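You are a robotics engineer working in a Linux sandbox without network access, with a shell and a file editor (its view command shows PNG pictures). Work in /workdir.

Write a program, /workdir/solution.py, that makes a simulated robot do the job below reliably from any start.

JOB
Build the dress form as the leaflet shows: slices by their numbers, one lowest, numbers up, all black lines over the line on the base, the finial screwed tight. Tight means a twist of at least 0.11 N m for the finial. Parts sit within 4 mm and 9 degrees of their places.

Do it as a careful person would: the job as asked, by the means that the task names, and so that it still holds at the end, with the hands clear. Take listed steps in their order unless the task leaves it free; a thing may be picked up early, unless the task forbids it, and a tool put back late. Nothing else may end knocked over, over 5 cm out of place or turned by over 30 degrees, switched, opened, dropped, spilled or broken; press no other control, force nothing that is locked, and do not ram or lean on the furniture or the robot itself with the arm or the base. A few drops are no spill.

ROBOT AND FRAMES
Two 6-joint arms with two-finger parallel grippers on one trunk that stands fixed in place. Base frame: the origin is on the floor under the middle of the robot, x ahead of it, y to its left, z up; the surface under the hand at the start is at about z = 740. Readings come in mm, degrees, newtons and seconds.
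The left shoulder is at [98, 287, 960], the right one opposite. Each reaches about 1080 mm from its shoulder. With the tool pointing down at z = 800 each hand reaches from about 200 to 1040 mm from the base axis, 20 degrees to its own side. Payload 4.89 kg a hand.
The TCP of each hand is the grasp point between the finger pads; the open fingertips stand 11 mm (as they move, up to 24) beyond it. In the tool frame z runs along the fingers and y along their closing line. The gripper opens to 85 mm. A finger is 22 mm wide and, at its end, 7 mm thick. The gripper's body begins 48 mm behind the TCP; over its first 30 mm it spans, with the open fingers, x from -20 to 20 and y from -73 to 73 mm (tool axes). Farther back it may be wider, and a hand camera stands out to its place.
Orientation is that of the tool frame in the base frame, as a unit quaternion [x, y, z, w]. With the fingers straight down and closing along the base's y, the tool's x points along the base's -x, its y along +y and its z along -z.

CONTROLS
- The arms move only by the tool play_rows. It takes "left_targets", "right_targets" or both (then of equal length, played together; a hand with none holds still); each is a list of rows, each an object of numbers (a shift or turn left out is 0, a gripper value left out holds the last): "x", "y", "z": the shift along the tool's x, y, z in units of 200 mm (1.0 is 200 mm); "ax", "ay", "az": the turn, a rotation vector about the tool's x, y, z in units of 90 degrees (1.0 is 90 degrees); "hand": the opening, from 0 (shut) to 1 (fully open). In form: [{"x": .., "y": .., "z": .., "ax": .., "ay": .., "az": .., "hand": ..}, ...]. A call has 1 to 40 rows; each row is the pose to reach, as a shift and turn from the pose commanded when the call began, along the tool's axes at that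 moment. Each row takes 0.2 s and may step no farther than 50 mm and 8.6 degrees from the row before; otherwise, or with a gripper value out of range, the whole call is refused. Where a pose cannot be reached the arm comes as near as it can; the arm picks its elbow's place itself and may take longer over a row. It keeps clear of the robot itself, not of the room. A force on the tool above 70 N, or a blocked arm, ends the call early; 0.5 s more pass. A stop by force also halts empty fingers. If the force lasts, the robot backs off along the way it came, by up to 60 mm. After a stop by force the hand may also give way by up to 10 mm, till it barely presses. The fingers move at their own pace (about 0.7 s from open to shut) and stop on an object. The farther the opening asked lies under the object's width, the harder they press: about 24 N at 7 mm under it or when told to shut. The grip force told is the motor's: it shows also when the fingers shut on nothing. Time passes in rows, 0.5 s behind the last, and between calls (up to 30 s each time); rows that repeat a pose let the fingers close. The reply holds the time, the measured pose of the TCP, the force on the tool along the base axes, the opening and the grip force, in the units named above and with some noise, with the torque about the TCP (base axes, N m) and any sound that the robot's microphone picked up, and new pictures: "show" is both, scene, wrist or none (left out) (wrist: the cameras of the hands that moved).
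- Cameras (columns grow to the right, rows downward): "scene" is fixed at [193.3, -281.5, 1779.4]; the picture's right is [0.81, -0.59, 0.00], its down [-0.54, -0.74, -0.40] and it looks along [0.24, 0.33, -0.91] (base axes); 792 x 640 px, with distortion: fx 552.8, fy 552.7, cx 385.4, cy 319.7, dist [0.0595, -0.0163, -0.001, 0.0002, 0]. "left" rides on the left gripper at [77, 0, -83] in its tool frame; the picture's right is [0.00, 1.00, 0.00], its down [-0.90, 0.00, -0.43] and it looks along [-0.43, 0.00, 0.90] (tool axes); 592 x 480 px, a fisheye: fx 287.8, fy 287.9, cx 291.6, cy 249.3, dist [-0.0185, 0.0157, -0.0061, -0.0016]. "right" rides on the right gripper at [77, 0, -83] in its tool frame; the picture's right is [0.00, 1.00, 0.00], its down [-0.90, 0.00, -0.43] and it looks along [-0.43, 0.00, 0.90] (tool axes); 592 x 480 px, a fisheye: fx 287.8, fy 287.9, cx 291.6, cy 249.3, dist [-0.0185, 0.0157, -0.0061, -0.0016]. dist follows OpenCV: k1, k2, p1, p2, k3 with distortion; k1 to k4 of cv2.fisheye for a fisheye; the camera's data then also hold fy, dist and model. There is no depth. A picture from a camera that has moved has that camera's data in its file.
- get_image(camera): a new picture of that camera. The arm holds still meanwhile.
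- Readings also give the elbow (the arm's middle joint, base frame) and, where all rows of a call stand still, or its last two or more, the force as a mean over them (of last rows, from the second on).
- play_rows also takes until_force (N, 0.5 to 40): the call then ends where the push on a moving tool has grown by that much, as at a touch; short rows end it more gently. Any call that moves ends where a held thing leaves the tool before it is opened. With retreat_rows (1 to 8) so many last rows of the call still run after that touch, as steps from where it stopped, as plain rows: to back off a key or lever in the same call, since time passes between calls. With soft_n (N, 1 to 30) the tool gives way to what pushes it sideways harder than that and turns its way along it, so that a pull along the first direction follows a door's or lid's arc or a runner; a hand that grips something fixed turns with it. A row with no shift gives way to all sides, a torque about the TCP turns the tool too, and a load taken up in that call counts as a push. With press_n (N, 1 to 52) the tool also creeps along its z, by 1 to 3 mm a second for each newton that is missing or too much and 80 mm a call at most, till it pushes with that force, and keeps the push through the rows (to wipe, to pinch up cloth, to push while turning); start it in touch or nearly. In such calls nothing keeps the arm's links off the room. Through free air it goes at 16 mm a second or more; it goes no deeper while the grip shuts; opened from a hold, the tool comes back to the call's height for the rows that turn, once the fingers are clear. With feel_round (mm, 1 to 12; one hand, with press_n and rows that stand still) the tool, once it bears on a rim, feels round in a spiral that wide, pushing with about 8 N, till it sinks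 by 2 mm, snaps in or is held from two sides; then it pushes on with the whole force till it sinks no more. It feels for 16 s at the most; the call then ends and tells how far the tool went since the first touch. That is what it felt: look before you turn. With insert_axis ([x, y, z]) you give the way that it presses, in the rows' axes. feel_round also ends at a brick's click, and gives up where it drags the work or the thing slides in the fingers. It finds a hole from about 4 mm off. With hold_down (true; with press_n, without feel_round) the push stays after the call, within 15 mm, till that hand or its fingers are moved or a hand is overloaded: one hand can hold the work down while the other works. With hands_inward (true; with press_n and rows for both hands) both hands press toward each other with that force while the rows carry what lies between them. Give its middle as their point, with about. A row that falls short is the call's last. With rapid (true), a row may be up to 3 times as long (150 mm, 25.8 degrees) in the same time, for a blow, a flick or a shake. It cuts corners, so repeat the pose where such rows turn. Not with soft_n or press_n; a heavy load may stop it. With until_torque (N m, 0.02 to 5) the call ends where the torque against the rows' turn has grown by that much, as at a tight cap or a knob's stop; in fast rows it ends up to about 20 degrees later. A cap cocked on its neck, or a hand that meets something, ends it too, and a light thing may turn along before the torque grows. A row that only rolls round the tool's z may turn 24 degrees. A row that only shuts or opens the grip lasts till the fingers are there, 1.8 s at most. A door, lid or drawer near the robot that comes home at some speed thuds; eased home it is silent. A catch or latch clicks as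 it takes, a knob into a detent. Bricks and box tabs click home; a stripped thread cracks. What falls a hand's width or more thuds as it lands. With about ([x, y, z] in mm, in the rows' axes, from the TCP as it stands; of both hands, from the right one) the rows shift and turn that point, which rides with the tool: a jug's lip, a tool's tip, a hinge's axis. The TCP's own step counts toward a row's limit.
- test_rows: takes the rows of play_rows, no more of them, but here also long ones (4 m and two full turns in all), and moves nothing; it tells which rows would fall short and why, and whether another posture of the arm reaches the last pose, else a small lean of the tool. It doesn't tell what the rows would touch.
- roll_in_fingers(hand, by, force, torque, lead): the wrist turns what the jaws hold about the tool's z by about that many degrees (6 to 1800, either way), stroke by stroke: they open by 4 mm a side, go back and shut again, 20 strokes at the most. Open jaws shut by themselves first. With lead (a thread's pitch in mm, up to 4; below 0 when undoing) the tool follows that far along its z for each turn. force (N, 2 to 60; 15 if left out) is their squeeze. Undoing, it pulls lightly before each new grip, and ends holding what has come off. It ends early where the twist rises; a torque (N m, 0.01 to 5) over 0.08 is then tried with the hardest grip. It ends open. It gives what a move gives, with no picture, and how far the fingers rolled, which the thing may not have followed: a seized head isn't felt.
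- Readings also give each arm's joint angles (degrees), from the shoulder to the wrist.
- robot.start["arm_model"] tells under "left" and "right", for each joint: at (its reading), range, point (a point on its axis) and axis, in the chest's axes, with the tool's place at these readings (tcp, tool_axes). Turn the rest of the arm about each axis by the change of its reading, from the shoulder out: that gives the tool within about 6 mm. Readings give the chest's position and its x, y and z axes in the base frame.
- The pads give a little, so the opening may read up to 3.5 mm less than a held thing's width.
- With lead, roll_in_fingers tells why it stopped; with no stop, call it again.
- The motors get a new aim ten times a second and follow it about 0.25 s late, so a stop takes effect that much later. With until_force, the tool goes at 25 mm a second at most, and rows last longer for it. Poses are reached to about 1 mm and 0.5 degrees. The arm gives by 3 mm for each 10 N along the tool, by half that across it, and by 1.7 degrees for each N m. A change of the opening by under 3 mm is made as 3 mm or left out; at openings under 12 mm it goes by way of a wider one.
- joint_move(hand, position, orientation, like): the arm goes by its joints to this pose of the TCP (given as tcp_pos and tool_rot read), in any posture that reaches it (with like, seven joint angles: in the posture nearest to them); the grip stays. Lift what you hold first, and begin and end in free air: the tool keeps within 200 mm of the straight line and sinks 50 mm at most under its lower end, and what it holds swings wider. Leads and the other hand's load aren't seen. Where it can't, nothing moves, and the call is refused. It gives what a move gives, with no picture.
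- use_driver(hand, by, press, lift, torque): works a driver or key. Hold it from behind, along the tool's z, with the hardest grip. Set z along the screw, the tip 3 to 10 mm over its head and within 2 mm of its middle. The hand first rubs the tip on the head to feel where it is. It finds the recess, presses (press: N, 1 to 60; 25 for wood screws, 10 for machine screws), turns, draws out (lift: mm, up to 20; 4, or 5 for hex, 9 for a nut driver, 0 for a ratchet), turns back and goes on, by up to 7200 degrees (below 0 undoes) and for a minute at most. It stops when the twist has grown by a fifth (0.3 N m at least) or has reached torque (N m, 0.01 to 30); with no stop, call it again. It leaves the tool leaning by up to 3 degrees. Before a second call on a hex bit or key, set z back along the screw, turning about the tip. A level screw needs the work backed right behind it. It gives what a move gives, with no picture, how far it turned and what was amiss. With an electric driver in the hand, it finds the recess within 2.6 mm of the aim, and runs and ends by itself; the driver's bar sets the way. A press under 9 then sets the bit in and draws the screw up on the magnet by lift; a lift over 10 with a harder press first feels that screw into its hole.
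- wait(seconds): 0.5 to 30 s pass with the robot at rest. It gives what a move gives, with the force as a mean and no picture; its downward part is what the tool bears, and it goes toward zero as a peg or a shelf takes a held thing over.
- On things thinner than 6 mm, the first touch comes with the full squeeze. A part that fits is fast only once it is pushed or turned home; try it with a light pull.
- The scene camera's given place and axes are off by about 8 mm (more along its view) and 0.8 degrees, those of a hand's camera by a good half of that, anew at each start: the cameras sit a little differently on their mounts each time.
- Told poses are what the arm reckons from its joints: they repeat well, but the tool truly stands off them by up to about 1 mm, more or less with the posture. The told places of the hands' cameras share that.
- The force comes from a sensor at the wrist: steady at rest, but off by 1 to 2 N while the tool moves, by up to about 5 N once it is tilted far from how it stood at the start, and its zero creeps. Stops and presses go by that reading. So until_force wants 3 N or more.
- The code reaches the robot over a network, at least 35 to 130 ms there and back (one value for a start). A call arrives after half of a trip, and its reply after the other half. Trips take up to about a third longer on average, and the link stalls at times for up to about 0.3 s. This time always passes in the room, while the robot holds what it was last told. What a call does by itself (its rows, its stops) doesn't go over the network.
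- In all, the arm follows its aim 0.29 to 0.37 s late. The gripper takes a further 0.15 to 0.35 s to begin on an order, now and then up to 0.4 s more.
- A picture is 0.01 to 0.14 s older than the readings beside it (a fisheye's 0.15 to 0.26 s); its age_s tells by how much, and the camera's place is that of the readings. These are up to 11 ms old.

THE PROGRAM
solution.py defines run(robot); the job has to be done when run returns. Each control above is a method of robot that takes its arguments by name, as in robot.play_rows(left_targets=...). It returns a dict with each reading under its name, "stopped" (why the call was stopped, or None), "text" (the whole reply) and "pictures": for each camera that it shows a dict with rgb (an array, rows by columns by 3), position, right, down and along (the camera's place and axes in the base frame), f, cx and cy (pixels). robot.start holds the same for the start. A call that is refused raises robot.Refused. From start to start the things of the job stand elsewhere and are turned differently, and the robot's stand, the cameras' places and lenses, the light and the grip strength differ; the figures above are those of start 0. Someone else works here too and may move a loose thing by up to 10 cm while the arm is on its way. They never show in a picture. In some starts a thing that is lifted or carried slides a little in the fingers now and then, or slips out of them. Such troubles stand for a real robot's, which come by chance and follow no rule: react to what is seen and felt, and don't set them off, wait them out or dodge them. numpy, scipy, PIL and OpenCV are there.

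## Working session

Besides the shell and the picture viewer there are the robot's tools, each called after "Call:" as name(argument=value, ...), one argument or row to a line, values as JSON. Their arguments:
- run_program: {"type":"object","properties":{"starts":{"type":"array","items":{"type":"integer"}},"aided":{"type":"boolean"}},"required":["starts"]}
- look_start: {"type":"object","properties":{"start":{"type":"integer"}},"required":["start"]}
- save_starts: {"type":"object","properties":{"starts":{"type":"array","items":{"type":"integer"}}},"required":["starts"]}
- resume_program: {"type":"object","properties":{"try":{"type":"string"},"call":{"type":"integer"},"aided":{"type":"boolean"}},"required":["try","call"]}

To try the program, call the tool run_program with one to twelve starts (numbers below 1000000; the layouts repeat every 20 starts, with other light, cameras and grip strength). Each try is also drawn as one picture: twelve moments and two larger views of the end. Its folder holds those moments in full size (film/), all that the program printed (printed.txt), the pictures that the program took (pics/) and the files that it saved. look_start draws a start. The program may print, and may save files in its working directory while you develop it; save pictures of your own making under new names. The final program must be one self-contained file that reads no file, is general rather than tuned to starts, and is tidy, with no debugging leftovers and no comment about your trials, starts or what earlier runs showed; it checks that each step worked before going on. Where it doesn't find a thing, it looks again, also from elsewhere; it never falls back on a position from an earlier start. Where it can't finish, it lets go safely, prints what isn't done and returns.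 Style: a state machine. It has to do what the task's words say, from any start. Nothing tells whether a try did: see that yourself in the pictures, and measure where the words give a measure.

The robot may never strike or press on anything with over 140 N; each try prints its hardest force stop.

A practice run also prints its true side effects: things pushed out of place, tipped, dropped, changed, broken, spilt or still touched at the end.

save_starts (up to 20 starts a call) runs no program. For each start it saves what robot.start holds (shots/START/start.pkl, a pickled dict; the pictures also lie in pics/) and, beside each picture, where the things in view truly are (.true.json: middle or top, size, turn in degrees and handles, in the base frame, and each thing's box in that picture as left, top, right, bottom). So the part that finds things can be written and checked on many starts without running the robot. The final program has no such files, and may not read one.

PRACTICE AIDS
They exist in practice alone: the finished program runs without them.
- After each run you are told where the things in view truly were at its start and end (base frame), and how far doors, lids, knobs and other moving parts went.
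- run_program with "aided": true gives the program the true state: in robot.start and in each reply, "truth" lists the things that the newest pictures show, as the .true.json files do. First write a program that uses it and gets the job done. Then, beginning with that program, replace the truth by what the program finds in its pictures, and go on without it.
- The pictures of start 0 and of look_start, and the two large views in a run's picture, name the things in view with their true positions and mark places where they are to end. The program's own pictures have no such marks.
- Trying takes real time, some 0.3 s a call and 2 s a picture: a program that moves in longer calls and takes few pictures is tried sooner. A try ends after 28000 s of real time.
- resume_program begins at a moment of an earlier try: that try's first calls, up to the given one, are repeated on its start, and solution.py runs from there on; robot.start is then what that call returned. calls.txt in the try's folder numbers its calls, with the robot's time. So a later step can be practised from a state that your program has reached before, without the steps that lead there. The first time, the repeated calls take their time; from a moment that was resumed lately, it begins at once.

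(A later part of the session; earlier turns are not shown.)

View /workdir/tmp/m1.jpg

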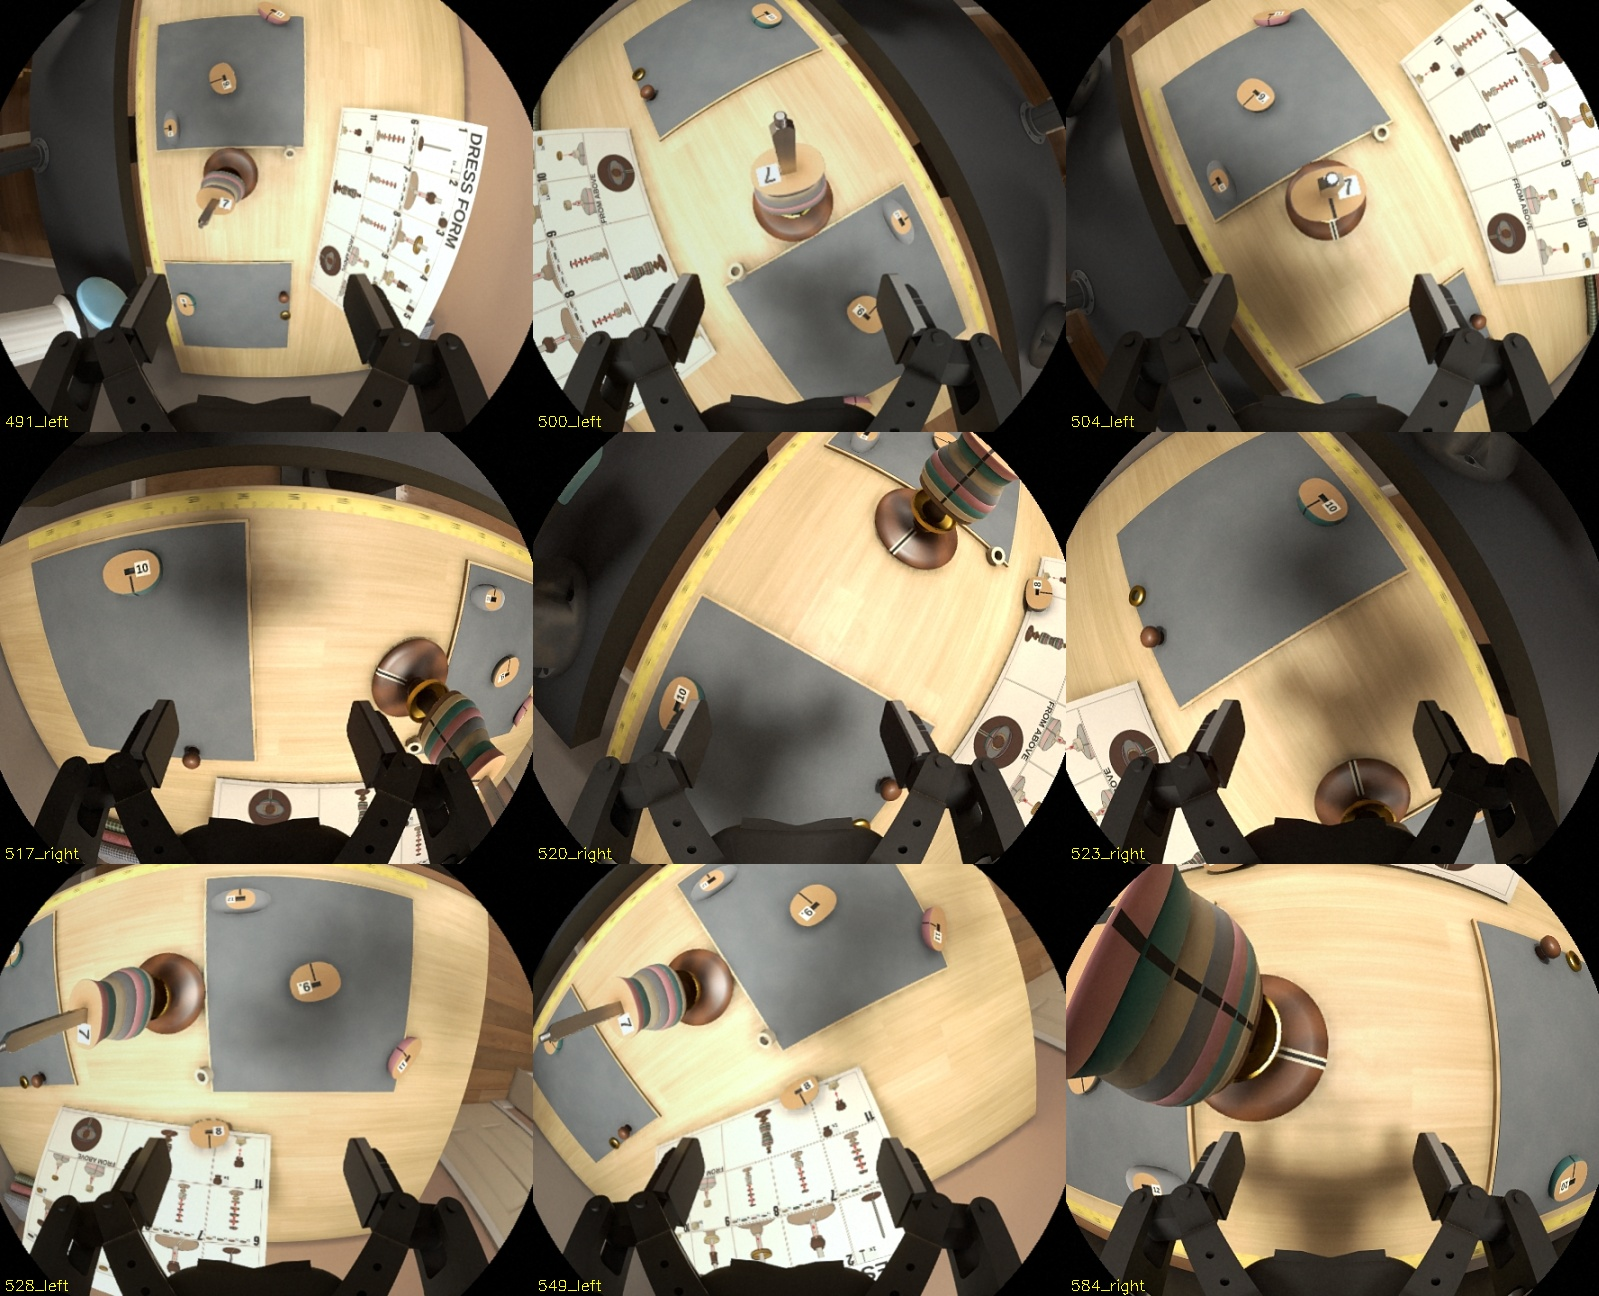

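```bash
cd /workdir && cat src/36_finding.py src/38_room.py
```

```text
# ----------------------------------------------------------------------------- finding parts

LEVEL = (8, 8, 0.01, 0.01, 0.01, 8)  # the spread of a fit in which a thing stays level and at its height
TINTS = {"ball": "brown", "column": "brown", "plate": "brown", "finial": "brown", "dish": "brass", "cap": "brass"}
ON_SIDE = {"ball": 72, "column": 90, "neck": 90, "cap": 84, "finial": 77}  # the tilt of a part that lies on its side


def is_slice(name):
    return name.startswith("slice")


def is_keyed(name):
    return name == "plate" or is_slice(name)


def tilt(T):
    return angle_between(T[:3, 2], UP)


def is_level(T):
    return tilt(T) < 0.1


STROKES = {  # the digits' pen strokes in tenths of a millimetre, as x y pairs
    "0": [(0, 52, -22, 40, -31, 0, -22, -40, 0, -52, 22, -40, 31, 0, 22, 40, 0, 52)],
    "1": [(-30, 31, 5, 53, 5, -51), (-30, -51, 36, -51)],
    "2": [(-29, 32, -20, 48, 0, 53, 20, 47, 29, 28, 20, 6, -15, -23, -31, -51, 33, -51)],
    "3": [(-29, 34, -18, 49, 2, 53, 22, 46, 28, 28, 18, 9, -5, 3, 20, -4, 31, -25, 22, -45, 0, -51, -21, -46,
           -31, -32)],
    "4": [(21, -52, 21, 53, 12, 53, -38, -20, -38, -26, 40, -26)],
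    "5": [(28, 51, -25, 51, -29, 0, 0, 11, 23, 4, 33, -20, 24, -44, 0, -52, -21, -47, -31, -34)],
    "6": [(25, 39, 15, 50, 0, 52, -21, 40, -30, 0, -22, -39, 0, -50, 22, -42, 30, -20, 22, 1, 3, 8, -26, -7)],
    "7": [(-32, 51, 32, 51, 2, 0, -12, -52)],
    "8": [(0, 3, -22, 11, -28, 30, -19, 48, 0, 53, 19, 48, 28, 30, 22, 11, -23, -6, -31, -26, -22, -46, 0, -52, 22, -46,
           31, -26, 23, -6, 0, 3)],
    "9": [(-25, -39, -15, -50, 0, -52, 21, -40, 30, 0, 22, 39, 0, 50, -22, 42, -30, 20, -22, -1, -3, -8, 26, 7)],
    ".": [(0, -43, 0, -47)],
}


@lru_cache(maxsize=None)
def label_picture(number):
    """A number as it stands on its label, in cells of half a millimetre."""
    text = f"{number}." if number in (6, 9) else str(number)
    size, places = (0.73, (-35, 35)) if number > 9 else (1.0, (-23, 47) if "." in text else (0,))
    ink = np.zeros((160, 180), np.uint8)
    for sign, place in zip(text, places):
        lines = [np.int32(np.reshape(stroke, (-1, 2)) * [size, -size] + [90 + place, 80]) for stroke in STROKES[sign]]
        cv2.polylines(ink, lines, False, 255, int(21 * size))
    return -cv2.GaussianBlur(cv2.resize(np.float32(ink), (36, 32), interpolation=cv2.INTER_AREA), (0, 0), 1.1)


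def read_label(number, T, views):
    """How well the label of a slice at this pose shows the number (a correlation)."""
    x0, x1, y0, y1 = label_box(number)
    scale = (x1 - x0) / 17.25
    xs, ys = (x0 + x1) / 2 + (np.arange(32) - 15.5) * scale / 2, (13.5 - np.arange(28)) * scale / 2
    cells = apply(T, np.stack(np.broadcast_arrays(xs[None], ys[:, None], SLICE_HEIGHT), -1))
    seen = sum(np.exp(view.plan(cells)[0].mean(2)) for view in views)
    return float(cv2.matchTemplate(label_picture(number), np.float32(seen), cv2.TM_CCOEFF_NORMED).max())


def shows_number(name, T, view):
    """Whether a slice's own number is the one that reads best on its label."""
    readings = {f"slice {number}": read_label(number, T, [view]) for number in range(1, 13)}
    note('reads', round(readings[name], 2), round(max(v for k, v in readings.items() if k != name), 2))  #DEV
    return readings[name] > max(0.5, max(readings.values()) - 0.03)


def find_slices(plan, views, room, known):
    """Likely (score, name, pose) of each slice whose label shows in the plan."""
    pin = [(SLICE_HEIGHT - 0.1, 0.1), (SLICE_HEIGHT, 0.1)]
    faces = [Shape(pin, SHAPES[name].marks) for name in ("slice 1", "slice 12")]  # the marks without an outline
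    choices = []
    tops = plan.matches([partial(top_pattern, 1), partial(top_pattern, 12)], 44, 0.3)
    for top in [top for top in tops if room.holds(top[:3, 3])][:26]:
        near = best_views(views, top[:3, 3], 4)
        guesses = [shifted(T, (top[:3, 3] - apply(T, SLICE_HEIGHT * UP)) * (1, 1, 0))
                   for T in Heap(room, top[:3, 3], known).rests(SHAPES["slice 4"], top)]
        T, quality = best(fit(face, T, near, (3.5, 2, 1, 1), (5, 5, 5, 8, 8, 8)) for face, T in product(faces, guesses))
        if quality < 0.2:
            continue
        readings = {number: read_label(number, T, near[:2]) for number in range(1, 13)}
        for number in sorted(readings, key=readings.get)[-3:]:
            if readings[number] > max(0.5, max(readings.values()) - 0.12):
                placed, quality = fit(SHAPES[f"slice {number}"], T, near, (2, 1, 1))
                if quality > 0.25:
                    choices.append((read_label(number, placed, near[:2]) + quality, f"slice {number}", placed))
    return choices


def ways_to_lie(name, direction):
    """Rotations in which a part may lie, each with a handicap for being unusual."""
    over = turn([1, 0, 0], 180)
    yaws = range(0, 360, 30)
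    if is_slice(name):
        return [(turn(UP, yaw) @ over, 0.05) for yaw in yaws]
    ways = [(turn(UP, direction), 0.0)]
    if name in ("dish", "column", "plate", "cap"):
        ways.append((turn(UP, direction) @ over, 0.08))
    if name in ON_SIDE:
        ways += [(turn(heading(yaw), ON_SIDE[name]), 0.08 if name == "cap" else 0.03)
                 for yaw in yaws[:6 if name == "neck" else 12]]
    return ways


def fit_anyhow(name, spot, direction, views, heap):
    """The pose and score of a part near a spot, however it lies."""
    shape = SHAPES[name]
    tries = [(*fit(shape, T, views[:3], (6, 3), (8, 8, 1, 4, 4, 10)), handicap)
             for R, handicap in ways_to_lie(name, direction)
             for T in heap.rests(shape, pose(spot - R @ shape.middle, R))]
    tries = [(*refit(name, T, views, heap.room), handicap)
             for T, _, handicap in sorted(tries, key=lambda entry: entry[2] - entry[1])[:4]]
    return best((T, quality - handicap - 0.04 * max(0, heap.misfit(shape, T) - 2)) for T, quality, handicap in tries)


def levelled(shape, T, room):
    """The pose in which a shape comes to rest when it is put upright over the same place."""
    middle, R = apply(T, shape.middle), swing(T[:3, 2], UP) @ T[:3, :3]
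    return room.rests(shape, pose(middle - R @ shape.middle, R))[0]


def refit(name, T, views, room, reaches=(3, 2, 1, 1)):
    """Fit a loose part anew from about its pose; where it can lie level and nearly does, it is taken as level."""
    shape = SHAPES[name]
    T, quality = fit(shape, T, views, reaches, (8, 8, 3, 5, 5, 8))
    level = levelled(shape, T, room)
    if tilt(T) < 12 and is_level(level):
        level, level_quality = fit(shape, level, views, (3, 2, 1, 1), LEVEL)
        if level_quality > quality * (0.6 if tilt(T) < 4 else 0.85):
            return pose(level[:3, 3], turn(UP, azimuth(level[:, 0]))), level_quality
    return T, quality


def has_gone(name, view, room):
    """Whether a picture shows a loose part's place plainly, and the part isn't there."""
    shape, T = SHAPES[name], room.loose[name]
    middle = apply(T, shape.middle)
    sight = np.linspace(middle, view.eye, 40)[2:]
    if (np.linalg.norm(view.eye - middle) > 280 or unit(view.eye - middle)[2] < 0.6
            or view.sees(view.project(apply(T, shape.wall))).mean() < 0.95 or room.clearance(sight, 12.0, [name]) < 0):
        return False
    note('  nb', name, round(fit(shape, T, [view], (3, 2, 1), (2, 2, 1, 2, 2, 2))[1], 2))  #DEV
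    return fit(shape, T, [view], (3, 2, 1), (2, 2, 1, 2, 2, 2))[1] < 0.14


def inside(point, things):
    """Whether a point lies in one of these (shape, pose) pairs."""
    return any(shape.distance(apply(inverse(T), point)) < 2 for shape, T in things)


def covered(point, things):
    """Whether a place of the table lies under or at the edge of one of these things other than the base."""
    column = point + np.arange(-20, 30, 4)[:, None] * UP
    return any(shape.distance(apply(inverse(T), column)).min() < 6 for shape, T in things if shape is not BASE)


def find_parts(names, views, room, centre, half):
    """Look for the named parts in an area of the table; returns the poses of those found."""
    for view, (name, T) in product(views, room.built.items()):
        view.hide(apply(room.base @ T, SHAPES[name].wall.reshape(-1, 3)))
    centre = np.append(centre[:2], room.table + 17)
    plan = Plan(views, centre, half)
    known, found = room.things(without=names), {}

    def take(choices, is_taken=covered):
        for _, name, T in sorted(choices, key=lambda choice: -choice[0]):
            middle = apply(T, SHAPES[name].middle)
            if name not in found and not is_taken(middle, known):
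                known.append((SHAPES[name], T))
                if name in names:
                    found[name] = refit(name, T, best_views(views, middle, 5), room)[0]

    def tried(name, spot, direction=0):
        near = best_views(views, spot, 5)
        if near and name not in found and room.holds(spot) and not covered(spot, known):
            T, score = fit_anyhow(name, spot, direction, near, Heap(room, spot, known))
            note('try', name, spot, round(score, 2), round(tilt(T)))  #DEV
            if score > 0.25:
                yield score, name, T

    def unexplained(spots, count):
        return [spot for spot in spots if room.holds(spot) and not covered(spot, known)][:count]

    if any(map(is_slice, names)):
        take(find_slices(plan, views, room, known), inside)
    for tint in ("brown", "brass"):
        take([choice for spot, area, direction in plan.blobs(plan.tinted(tint), 13) for name in names
              if TINTS.get(name) == tint and 0.35 < area / SHAPES[name].footprint < 1.8
              for choice in tried(name, spot, direction)])
    if "neck" in names:
        take([choice for spot in unexplained(plan.bores(), 5) for choice in tried("neck", spot)])
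    if len(names) - len(found) <= 3:
        slots = unexplained([T[:3, 3] for T in plan.matches([slot_pattern], 28, 0.3)], 4)
        take([choice for spot in slots for name in filter(is_slice, names) for choice in tried(name, spot)])
        take([choice for spot in unexplained([centre] + plan.small_things(), 8) for name in names
              for direction in ((0, 45, 90, 135) if name == "plate" else (0,))
              for choice in tried(name, spot, direction)])
    return found


# ----------------------------------------------------------------------------- the room

class Room:
    """What is known of the table and of the things on it."""

    def __init__(self, camera):
        self.table = 740.0
        self.camera = np.array(camera, float)  # the fixed camera, which the arms keep away from
        self.base = self.leaflet = self.wall = None
        self.mats = []
        self.loose = {}  # poses of the parts on the table
        self.built = {}  # poses of the parts on the rod, in the base's frame

    def things(self, without=()):
        """(shape, pose) of everything that stands on the table."""
        things = [(SHAPES[name], T) for name, T in self.loose.items() if name not in without]
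        if self.base is not None and "form" not in without:
            things += [(BASE, self.base), (ROD, self.base)]
            things += [(SHAPES[name], self.base @ T) for name, T in self.built.items()]
        return things

    def unbuilt(self):
        return [name for name in SHAPES if name not in self.built]

    def missing(self):
        return [name for name in self.unbuilt() if name not in self.loose]

    def next_seat(self):
        """The height on the rod at which the next part comes to rest."""
        return BASE_TOP + sum(DISH_FLOOR if name == "dish" else SHAPES[name].height for name in self.built)

    def off_mats(self, points):
        """How far points lie outside the mats, seen from above; below zero over one."""
        beyond = [(np.abs(apply(inverse(T), points)[..., :2]) - MAT_HALF[:2]).max(-1) for T in self.mats]
        return np.min(beyond + [np.full(np.shape(points)[:-1], 999.0)], axis=0)

    def off_leaflet(self, points):
        """How far points lie from the leaflet and its prop; while it is unknown, from all behind the base."""
        if self.base is None:
            return points[..., 2] - self.table - ROD_TOP
        if self.leaflet is None:
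            return np.maximum(self.base[0, 3] + 100 - points[..., 0], points[..., 2] - self.table - ROD_TOP)
        local = apply(inverse(self.leaflet), points)
        top = apply(self.leaflet, (LEAFLET_LENGTH, 0, 0))[2]
        return np.max([local[..., 2], np.abs(local[..., 1]) - LEAFLET_WIDTH / 2, points[..., 2] - top], axis=0)

    def holds(self, spot):
        """Whether a loose part could lie at this spot."""
        front = min(T[0, 3] - np.abs(T[0, :3]) @ MAT_HALF for T in self.mats) - 25
        ahead, aside = spot[:2] - self.base[:2, 3]
        return front < spot[0] and ahead < 330 and self.wall < spot[1] and aside < 640 and self.off_leaflet(spot) > 0

    def height_over(self, shape, T, margin=0.0):
        """How high a shape hangs over the table or the mats, these grown by a margin."""
        points = apply(T, shape.wall)
        return float((points[..., 2] - self.table - MAT_HEIGHT * (self.off_mats(points) < margin)).min())

    def rests(self, shape, T):
        """Poses over the same place in which a shape would rest: as it is turned, or leaning on a mat's edge."""
        middle = apply(T, shape.middle)
        beyond = self.off_mats(middle)
        level = shifted(T, -self.height_over(shape, T, -2 if beyond > 3 else 3) * UP)
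        if not -5 < beyond < shape.radius + 3:
            return [level]
        outward = self.off_mats(middle + 2 * np.eye(3)) - self.off_mats(middle - 2 * np.eye(3))
        leaning = [pose(middle, turn(np.cross(UP, outward), a)) @ pose(-middle) @ T for a in range(3, 40, 3)]
        leaning = min((shifted(L, -self.height_over(shape, L) * UP) for L in leaning),
                      key=lambda L: apply(L, shape.middle)[2])
        perched = beyond > 3 and self.height_over(shape, level, -99) > 1
        return [leaning] if perched else [level, leaning]

    def clearance(self, points, radii=0.0, without=()):
        """The least room between these spheres and everything but the table top and the mats."""
        gaps = [(self.off_leaflet(points) - radii).min() - 4,
                (np.linalg.norm(points - self.camera, axis=1) - radii).min() - 70]
        if self.wall is not None:
            gaps.append((points[:, 1] - self.wall - radii).min() - 10)
        for shape, T in self.things(without):
            apart = np.linalg.norm(points - apply(T, shape.middle), axis=1) - radii
            near = apart < shape.radius + shape.height / 2 + 40
            if near.any():
                gaps.append((shape.distance(apply(inverse(T), points)) - radii)[near].min())
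        return float(min(gaps))


class Heap:
    """The things round a spot, on which a fallen part may have come to lie."""

    def __init__(self, room, spot, things):
        self.room, self.grid = room, level_grid((*spot[:2], room.table), 70, 2.0)
        self.heights = np.zeros(self.grid.shape[:2])
        column = self.grid[:, :, None] + np.arange(2, 34, 1.5)[:, None] * UP
        for shape, T in things:
            if np.linalg.norm((apply(T, shape.middle) - spot)[:2]) < shape.radius + 45:
                filled = shape.distance(apply(inverse(T), column)) < 0
                self.heights = np.maximum(self.heights, (column[..., 2] * filled).max(2))

    def lack(self, points):
        """How far each set of points has to rise to lie on top of the things, the mats and the table."""
        cells = np.clip(np.rint((points[..., :2] - self.grid[0, 0, :2]) / 2), 0, len(self.grid) - 1).astype(int)
        floor = self.room.table + MAT_HEIGHT * (self.room.off_mats(points) < 0)
        return (np.maximum(self.heights[cells[..., 0], cells[..., 1]], floor) - points[..., 2]).max(-1)

    def rests(self, shape, T):
        """The poses in which a shape would rest over a place without these things and, if it differs, on them."""
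        rests = self.room.rests(shape, T)
        if self.lack(apply(rests[0], shape.solid)) < 3:
            return rests
        middle = apply(T, shape.middle)
        tips = [pose(middle, turn(heading(toward), angle)) @ pose(-middle) @ T
                for toward, angle in product(range(0, 360, 20), range(0, 45, 4))]
        lacks = self.lack(np.array([apply(tip, shape.solid) for tip in tips]))
        return rests + [shifted(tips[lacks.argmin()], lacks.min() * UP)]

    def misfit(self, shape, T):
        """By how much a shape at this pose hangs in the air or sinks into what it lies on."""
        return min(abs(self.room.height_over(shape, T)), abs(self.lack(apply(T, shape.solid))))
```

```bash
cd /workdir
cat > solution.py <<'EOF'
import numpy as np
from scipy.spatial.transform import Rotation
def run(robot):
    f=open('log.txt','w')
    def log(tag,r):
        f.write('== '+tag+'\n'+'\n'.join(l for l in r['text'].split('\n') if not l.startswith(('left','chest','truth','right_joint','right_elbow')))+'\n'); f.flush()
    def truth():
        r=robot.get_image(camera='right')
        for t in r.get('truth') or []:
            s=str(t)
            if 'base' in s[:60] or 'slice' in s[:60]: f.write('   '+s[:170]+'\n')
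    r=robot.start; log('start',r); truth()
    R=Rotation.from_quat(r['right_tool_rot']).as_matrix(); up=R[2]
    def rows(d,n): return [dict(zip('xyz',map(float,up*d*(k+1)/n/200))) for k in range(n)]
    log('wait',robot.wait(seconds=0.6))
    for k in range(8):
        r=robot.play_rows(right_targets=rows(3,2)+rows(3,1)*3); log(f'up {3*k+3}',r)
        if k in (3,7): truth()
    r=robot.play_rows(right_targets=rows(-30,20),until_force=20); log('down',r); truth()
    log('wait',robot.wait(seconds=0.6))
EOF
```

```text
(no output)
```

Call:
resume_program(
  try="024_start204",
  call=418,
  aided=true,
)

```text
start 204: the program ran to its end; ended at 821 s after 15 calls; force stops 0; side effects: form slice8 is still touched; picture: runs/025_start204/film.png
truly, at the start (base frame, mm): dress form base middle [464.0, -147.0, 875.0], turned -15.0 degrees; stem ball middle [443.0, -568.0, 762.0], turned 35.0 degrees; pin dish middle [503.0, 117.0, 754.0], turned -138.0 degrees; stem column middle [524.0, 11.0, 765.0], turned -15.0 degrees; hip plate middle [482.0, -316.0, 752.0], turned 4.0 degrees; body slice middle [356.0, -566.0, 754.0], turned -142.0 degrees; body slice middle [279.0, 115.0, 754.0], turned -86.0 degrees; body slice middle [246.0, -300.0, 754.0], turned 110.0 degrees; body slice middle [357.0, 215.0, 754.0], turned -98.0 degrees; body slice middle [435.0, 15.0, 754.0], turned -94.0 degrees; body slice middle [256.0, -514.0, 754.0], turned -167.0 degrees; body slice middle [277.0, 243.0, 754.0], turned -171.0 degrees; body slice middle [397.0, -454.0, 754.0], turned 158.0 degrees; body slice middle [387.0, 111.0, 754.0], turned -72.0 degrees; body slice middle [269.0, -421.0, 754.0], turned 95.0 degrees; body slice middle [487.0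, 265.0, 753.0], turned -39.0 degrees
truly, at the end (base frame, mm): dress form base middle [463.0, -146.0, 875.0], turned -13.0 degrees; stem ball middle [464.0, -147.0, 774.0], turned -46.0 degrees; pin dish middle [463.0, -146.0, 794.0], turned -151.0 degrees; stem column middle [463.0, -146.0, 808.0], turned -12.0 degrees; hip plate middle [463.0, -146.0, 830.0], turned -14.0 degrees; body slice middle [464.0, -144.0, 841.0], turned -13.0 degrees; body slice middle [463.0, -144.0, 853.0], turned -13.0 degrees; body slice middle [463.0, -144.0, 865.0], turned -13.0 degrees; body slice middle [463.0, -145.0, 877.0], turned -13.0 degrees; body slice middle [463.0, -146.0, 889.0], turned -13.0 degrees; body slice middle [463.0, -147.0, 901.0], turned -14.0 degrees; body slice middle [462.0, -148.0, 913.0], turned -14.0 degrees; body slice middle [460.0, -154.0, 1017.0], turned -14.0 degrees; body slice middle [387.0, 111.0, 754.0], turned -72.0 degrees; body slice middle [269.0, -421.0, 754.0], turned 95.0 degrees; body slice middle [487.0, 265.0, 753.0], turned -39.0 degrees
```

```bash
cd /workdir && cp solution.py tmp/exp_jam.py && cp tmp/final_v2.py solution.py && cat runs/025_start204/log.txt | cut -c1-420 | grep -v "^   " | head -150
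```

```text
== start
clock: 801.9
right_tcp_pos: [450.5, -151.6, 1008.5]
right_tool_rot: [0.883, -0.104, 0.455, 0.051]
right_force: [1.2, -0.3, -2.3]
right_mean force: [0.73, -0.77, 2.31]
right_torque: [0.07, -0.23, 0.19]
right_grip_width: 47.6
right_finger_force: 20.0
right joints allow a turn about the tool's z of: [320.0, -30.0]
the right tool went since the first touch: [-1.1, -3.9, -8.8]
stopped in row 1 (right hand): it sank and bears again, or is held from two sides; the commanded pose is now the measured one
== wait
clock: 803.2
right_tcp_pos: [450.6, -151.6, 1008.5]
right_tool_rot: [0.883, -0.103, 0.456, 0.051]
right_force: [0.7, -0.1, -2.6]
right_mean force: [0.73, -0.19, -2.42]
right_torque: [0.04, -0.22, 0.17]
right_grip_width: 47.6
right_finger_force: 19.8
== up 3
clock: 804.9
right_tcp_pos: [450.9, -151.3, 1010.8]
right_tool_rot: [0.883, -0.104, 0.455, 0.051]
right_force: [0.3, 0.7, -5.8]
right_mean force: [0.36, 0.3, -5.28]
right_torque: [-0.02, -0.17, 0.06]
right_grip_width: 47.6
right_finger_force: 19.6
right joints allow a turn about the tool's z of: [320.0, -30.0]
== up 6
clock: 806.6
right_tcp_pos: [451.7, -152.3, 1011.6]
right_tool_rot: [0.883, -0.103, 0.454, 0.052]
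right_force: [0.7, -1.3, -12.2]
right_mean force: [0.56, -1.19, -12.01]
right_torque: [0.02, -0.13, 0.15]
right_grip_width: 47.6
right_finger_force: 19.6
right joints allow a turn about the tool's z of: [320.0, -30.0]
== up 9
clock: 808.3
right_tcp_pos: [451.6, -152.0, 1015.6]
right_tool_rot: [0.883, -0.103, 0.454, 0.052]
right_force: [0.4, -1.2, -12.0]
right_mean force: [0.7, -1.09, -12.08]
right_torque: [0.01, -0.15, 0.13]
right_grip_width: 47.6
right_finger_force: 20.2
right joints allow a turn about the tool's z of: [320.0, -30.0]
== up 12
clock: 810.0
right_tcp_pos: [451.6, -152.2, 1018.0]
right_tool_rot: [0.883, -0.103, 0.454, 0.052]
right_force: [1.1, -1.0, -12.6]
right_mean force: [0.96, -0.87, -12.5]
right_torque: [-0.02, -0.15, 0.09]
right_grip_width: 47.6
right_finger_force: 20.3
right joints allow a turn about the tool's z of: [320.0, -30.0]
== up 15
clock: 811.8
right_tcp_pos: [451.1, -152.0, 1023.5]
right_tool_rot: [0.883, -0.104, 0.456, 0.05]
right_force: [1.4, 0.0, -1.4]
right_mean force: [1.54, -0.26, -3.51]
right_torque: [0.12, -0.2, 0.16]
right_grip_width: 47.6
right_finger_force: 20.0
right joints allow a turn about the tool's z of: [320.0, -30.0]
== up 18
clock: 813.4
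right_tcp_pos: [450.9, -151.8, 1026.2]
right_tool_rot: [0.883, -0.104, 0.456, 0.05]
right_force: [1.4, -0.1, -1.9]
right_mean force: [1.55, 0.03, -2.09]
right_torque: [0.12, -0.17, 0.17]
right_grip_width: 47.6
right_finger_force: 20.1
right joints allow a turn about the tool's z of: [320.0, -30.0]
== up 21
clock: 815.1
right_tcp_pos: [451.0, -151.4, 1029.0]
right_tool_rot: [0.883, -0.104, 0.456, 0.05]
right_force: [2.0, -0.1, -2.4]
right_mean force: [1.88, -0.01, -2.49]
right_torque: [0.1, -0.1, 0.13]
right_grip_width: 47.6
right_finger_force: 20.0
right joints allow a turn about the tool's z of: [320.0, -30.0]
== up 24
clock: 816.8
right_tcp_pos: [450.7, -152.3, 1032.1]
right_tool_rot: [0.883, -0.104, 0.456, 0.051]
right_force: [0.9, -1.4, -2.5]
right_mean force: [0.94, -1.39, -2.53]
right_torque: [0.07, -0.22, 0.14]
right_grip_width: 47.6
right_finger_force: 19.8
right joints allow a turn about the tool's z of: [320.0, -30.0]
== down
clock: 819.3
right_tcp_pos: [450.4, -152.5, 1029.8]
right_tool_rot: [0.88, -0.107, 0.461, 0.05]
right_force: [1.0, -1.0, -2.8]
right_torque: [0.04, -0.26, 0.1]
right_grip_width: 47.6
right_finger_force: 19.7
right joints allow a turn about the tool's z of: [320.0, -30.0]
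stopped in row 9 (right hand): the force on the tool changed by as much as was asked; the commanded pose now lies on the row's line, as far along as the tool got
== wait
clock: 820.6
right_tcp_pos: [450.4, -152.5, 1030.2]
right_tool_rot: [0.883, -0.106, 0.455, 0.05]
right_force: [1.2, -0.4, -2.2]
right_mean force: [1.15, -0.63, -2.51]
right_torque: [0.0, -0.18, 0.03]
right_grip_width: 47.6
right_finger_force: 19.6
```

```bash
cd /workdir && grep "^   " runs/025_start204/log.txt | cut -c1-200 | head -14; cat > solution.py <<'EOF'
import numpy as np
from scipy.spatial.transform import Rotation
def run(robot):
    f=open('log.txt','w')
    def log(tag,r):
        f.write('== '+tag+' '+' | '.join(l.replace('right_','') for l in r['text'].split('\n') if not l.startswith(('left','chest','truth','right_joint','right joints','right_elbow')))+'\n'); f.flush()
    def truth():
        r=robot.get_image(camera='right')
        for t in r.get('truth') or []:
            s=str(t)
            if 'base' in s[:60] or ('slice' in s[:60] and t.get('middle',[0,0,0])[2]>960): f.write('   '+s[:170]+'\n')
    r=robot.start; log('start',r); truth()
    R=Rotation.from_quat(r['right_tool_rot']).as_matrix(); up=R[2]
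    def rows(d,n): return [dict(zip('xyz',map(float,up*d*(k+1)/n/200))) for k in range(n)]
    r=robot.play_rows(right_targets=rows(-7,7),until_force=3); log('feel',r); truth()
    r=robot.play_rows(right_targets=rows(0,1),press_n=5,insert_axis=(-up).tolist(),feel_round=3); log('round',r); truth()
    r=robot.play_rows(right_targets=rows(-20,10),until_force=6); log('feel',r); truth()
    r=robot.play_rows(right_targets=rows(0,1),press_n=5,insert_axis=(-up).tolist(),feel_round=3); log('round',r); truth()
EOF
```

```text
   {'name': 'dress form base', 'centre': [462.0, -148.0, 876.0], 'size': [116.0, 116.0, 270.0], 'yaw': -13.0, 'tilt': 1, 'foot_top_z': [740.0, 1012.0]}
   {'name': 'body slice', 'centre': [462.0, -145.0, 841.0], 'size': [76.0, 50.0, 12.0], 'yaw': -13.0, 'tilt': 1, 'foot_top_z': [835.0, 848.0]}
   {'name': 'body slice', 'centre': [462.0, -145.0, 853.0], 'size': [76.0, 50.0, 12.0], 'yaw': -13.0, 'tilt': 1, 'foot_top_z': [847.0, 860.0]}
   {'name': 'body slice', 'centre': [462.0, -145.0, 865.0], 'size': [74.0, 49.0, 12.0], 'yaw': -14.0, 'tilt': 1, 'foot_top_z': [859.0, 872.0]}
   {'name': 'body slice', 'centre': [462.0, -146.0, 877.0], 'size': [68.0, 45.0, 12.0], 'yaw': -14.0, 'tilt': 1, 'foot_top_z': [871.0, 884.0]}
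   {'name': 'body slice', 'centre': [461.0, -148.0, 889.0], 'size': [59.0, 40.0, 12.0], 'yaw': -13.0, 'tilt': 1, 'foot_top_z': [883.0, 896.0]}
   {'name': 'body slice', 'centre': [462.0, -149.0, 901.0], 'size': [54.0, 36.0, 12.0], 'yaw': -13.0, 'tilt': 1, 'foot_top_z': [895.0, 908.0]}
   {'name': 'body slice', 'centre': [462.0, -149.0, 913.0], 'size': [59.0, 40.0, 12.0], 'yaw': -13.0, 'tilt': 1, 'foot_top_z': [907.0, 920.0]}
   {'name': 'body slice', 'centre': [461.0, -153.0, 993.0], 'size': [65.0, 48.0, 12.0], 'yaw': -13.0, 'tilt': 6, 'foot_top_z': [984.0, 1002.0]}
   {'name': 'body slice', 'centre': [387.0, 111.0, 754.0], 'size': [68.0, 51.0, 12.0], 'yaw': -72.0, 'tilt': 0, 'foot_top_z': [748.0, 760.0]}
   {'name': 'body slice', 'centre': [269.0, -421.0, 754.0], 'size': [71.0, 50.0, 12.0], 'yaw': 95.0, 'tilt': 0, 'foot_top_z': [748.0, 760.0]}
   {'name': 'body slice', 'centre': [487.0, 265.0, 753.0], 'size': [78.0, 44.0, 12.0], 'yaw': -39.0, 'tilt': 15, 'foot_top_z': [737.0, 770.0]}
   {'name': 'dress form base', 'centre': [462.0, -149.0, 883.0], 'size': [116.0, 116.0, 270.0], 'yaw': -13.0, 'tilt': 1, 'foot_top_z': [747.0, 1019.0]}
   {'name': 'body slice', 'centre': [463.0, -146.0, 849.0], 'size': [76.0, 50.0, 12.0], 'yaw': -13.0, 'tilt': 1, 'foot_top_z': [842.0, 855.0]}
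```

Call:
resume_program(
  try="024_start204",
  call=414,
  aided=true,
)

```text
start 204: the program ran to its end; ended at 789 s after 9 calls; force stops 0; side effects: form slice8 is still touched; picture: runs/026_start204/film.png
truly, at the start (base frame, mm): dress form base middle [464.0, -147.0, 875.0], turned -15.0 degrees; stem ball middle [443.0, -568.0, 762.0], turned 35.0 degrees; pin dish middle [503.0, 117.0, 754.0], turned -138.0 degrees; stem column middle [524.0, 11.0, 765.0], turned -15.0 degrees; hip plate middle [482.0, -316.0, 752.0], turned 4.0 degrees; body slice middle [356.0, -566.0, 754.0], turned -142.0 degrees; body slice middle [279.0, 115.0, 754.0], turned -86.0 degrees; body slice middle [246.0, -300.0, 754.0], turned 110.0 degrees; body slice middle [357.0, 215.0, 754.0], turned -98.0 degrees; body slice middle [435.0, 15.0, 754.0], turned -94.0 degrees; body slice middle [256.0, -514.0, 754.0], turned -167.0 degrees; body slice middle [277.0, 243.0, 754.0], turned -171.0 degrees; body slice middle [397.0, -454.0, 754.0], turned 158.0 degrees; body slice middle [387.0, 111.0, 754.0], turned -72.0 degrees; body slice middle [269.0, -421.0, 754.0], turned 95.0 degrees; body slice middle [487.0, 265.0, 753.0], turned -39.0 degrees
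truly, at the end (base frame, mm): dress form base middle [464.0, -145.0, 875.0], turned -12.0 degrees; stem ball middle [464.0, -146.0, 774.0], turned -46.0 degrees; pin dish middle [464.0, -146.0, 794.0], turned -151.0 degrees; stem column middle [464.0, -146.0, 809.0], turned -12.0 degrees; hip plate middle [464.0, -145.0, 831.0], turned -13.0 degrees; body slice middle [464.0, -143.0, 841.0], turned -13.0 degrees; body slice middle [464.0, -143.0, 853.0], turned -12.0 degrees; body slice middle [465.0, -143.0, 865.0], turned -13.0 degrees; body slice middle [464.0, -144.0, 877.0], turned -14.0 degrees; body slice middle [464.0, -145.0, 889.0], turned -12.0 degrees; body slice middle [465.0, -146.0, 901.0], turned -12.0 degrees; body slice middle [465.0, -146.0, 913.0], turned -12.0 degrees; body slice middle [464.0, -149.0, 1001.0], turned -12.0 degrees; body slice middle [387.0, 111.0, 754.0], turned -72.0 degrees; body slice middle [269.0, -421.0, 754.0], turned 95.0 degrees; body slice middle [487.0, 265.0, 753.0], turned -39.0 degrees
```

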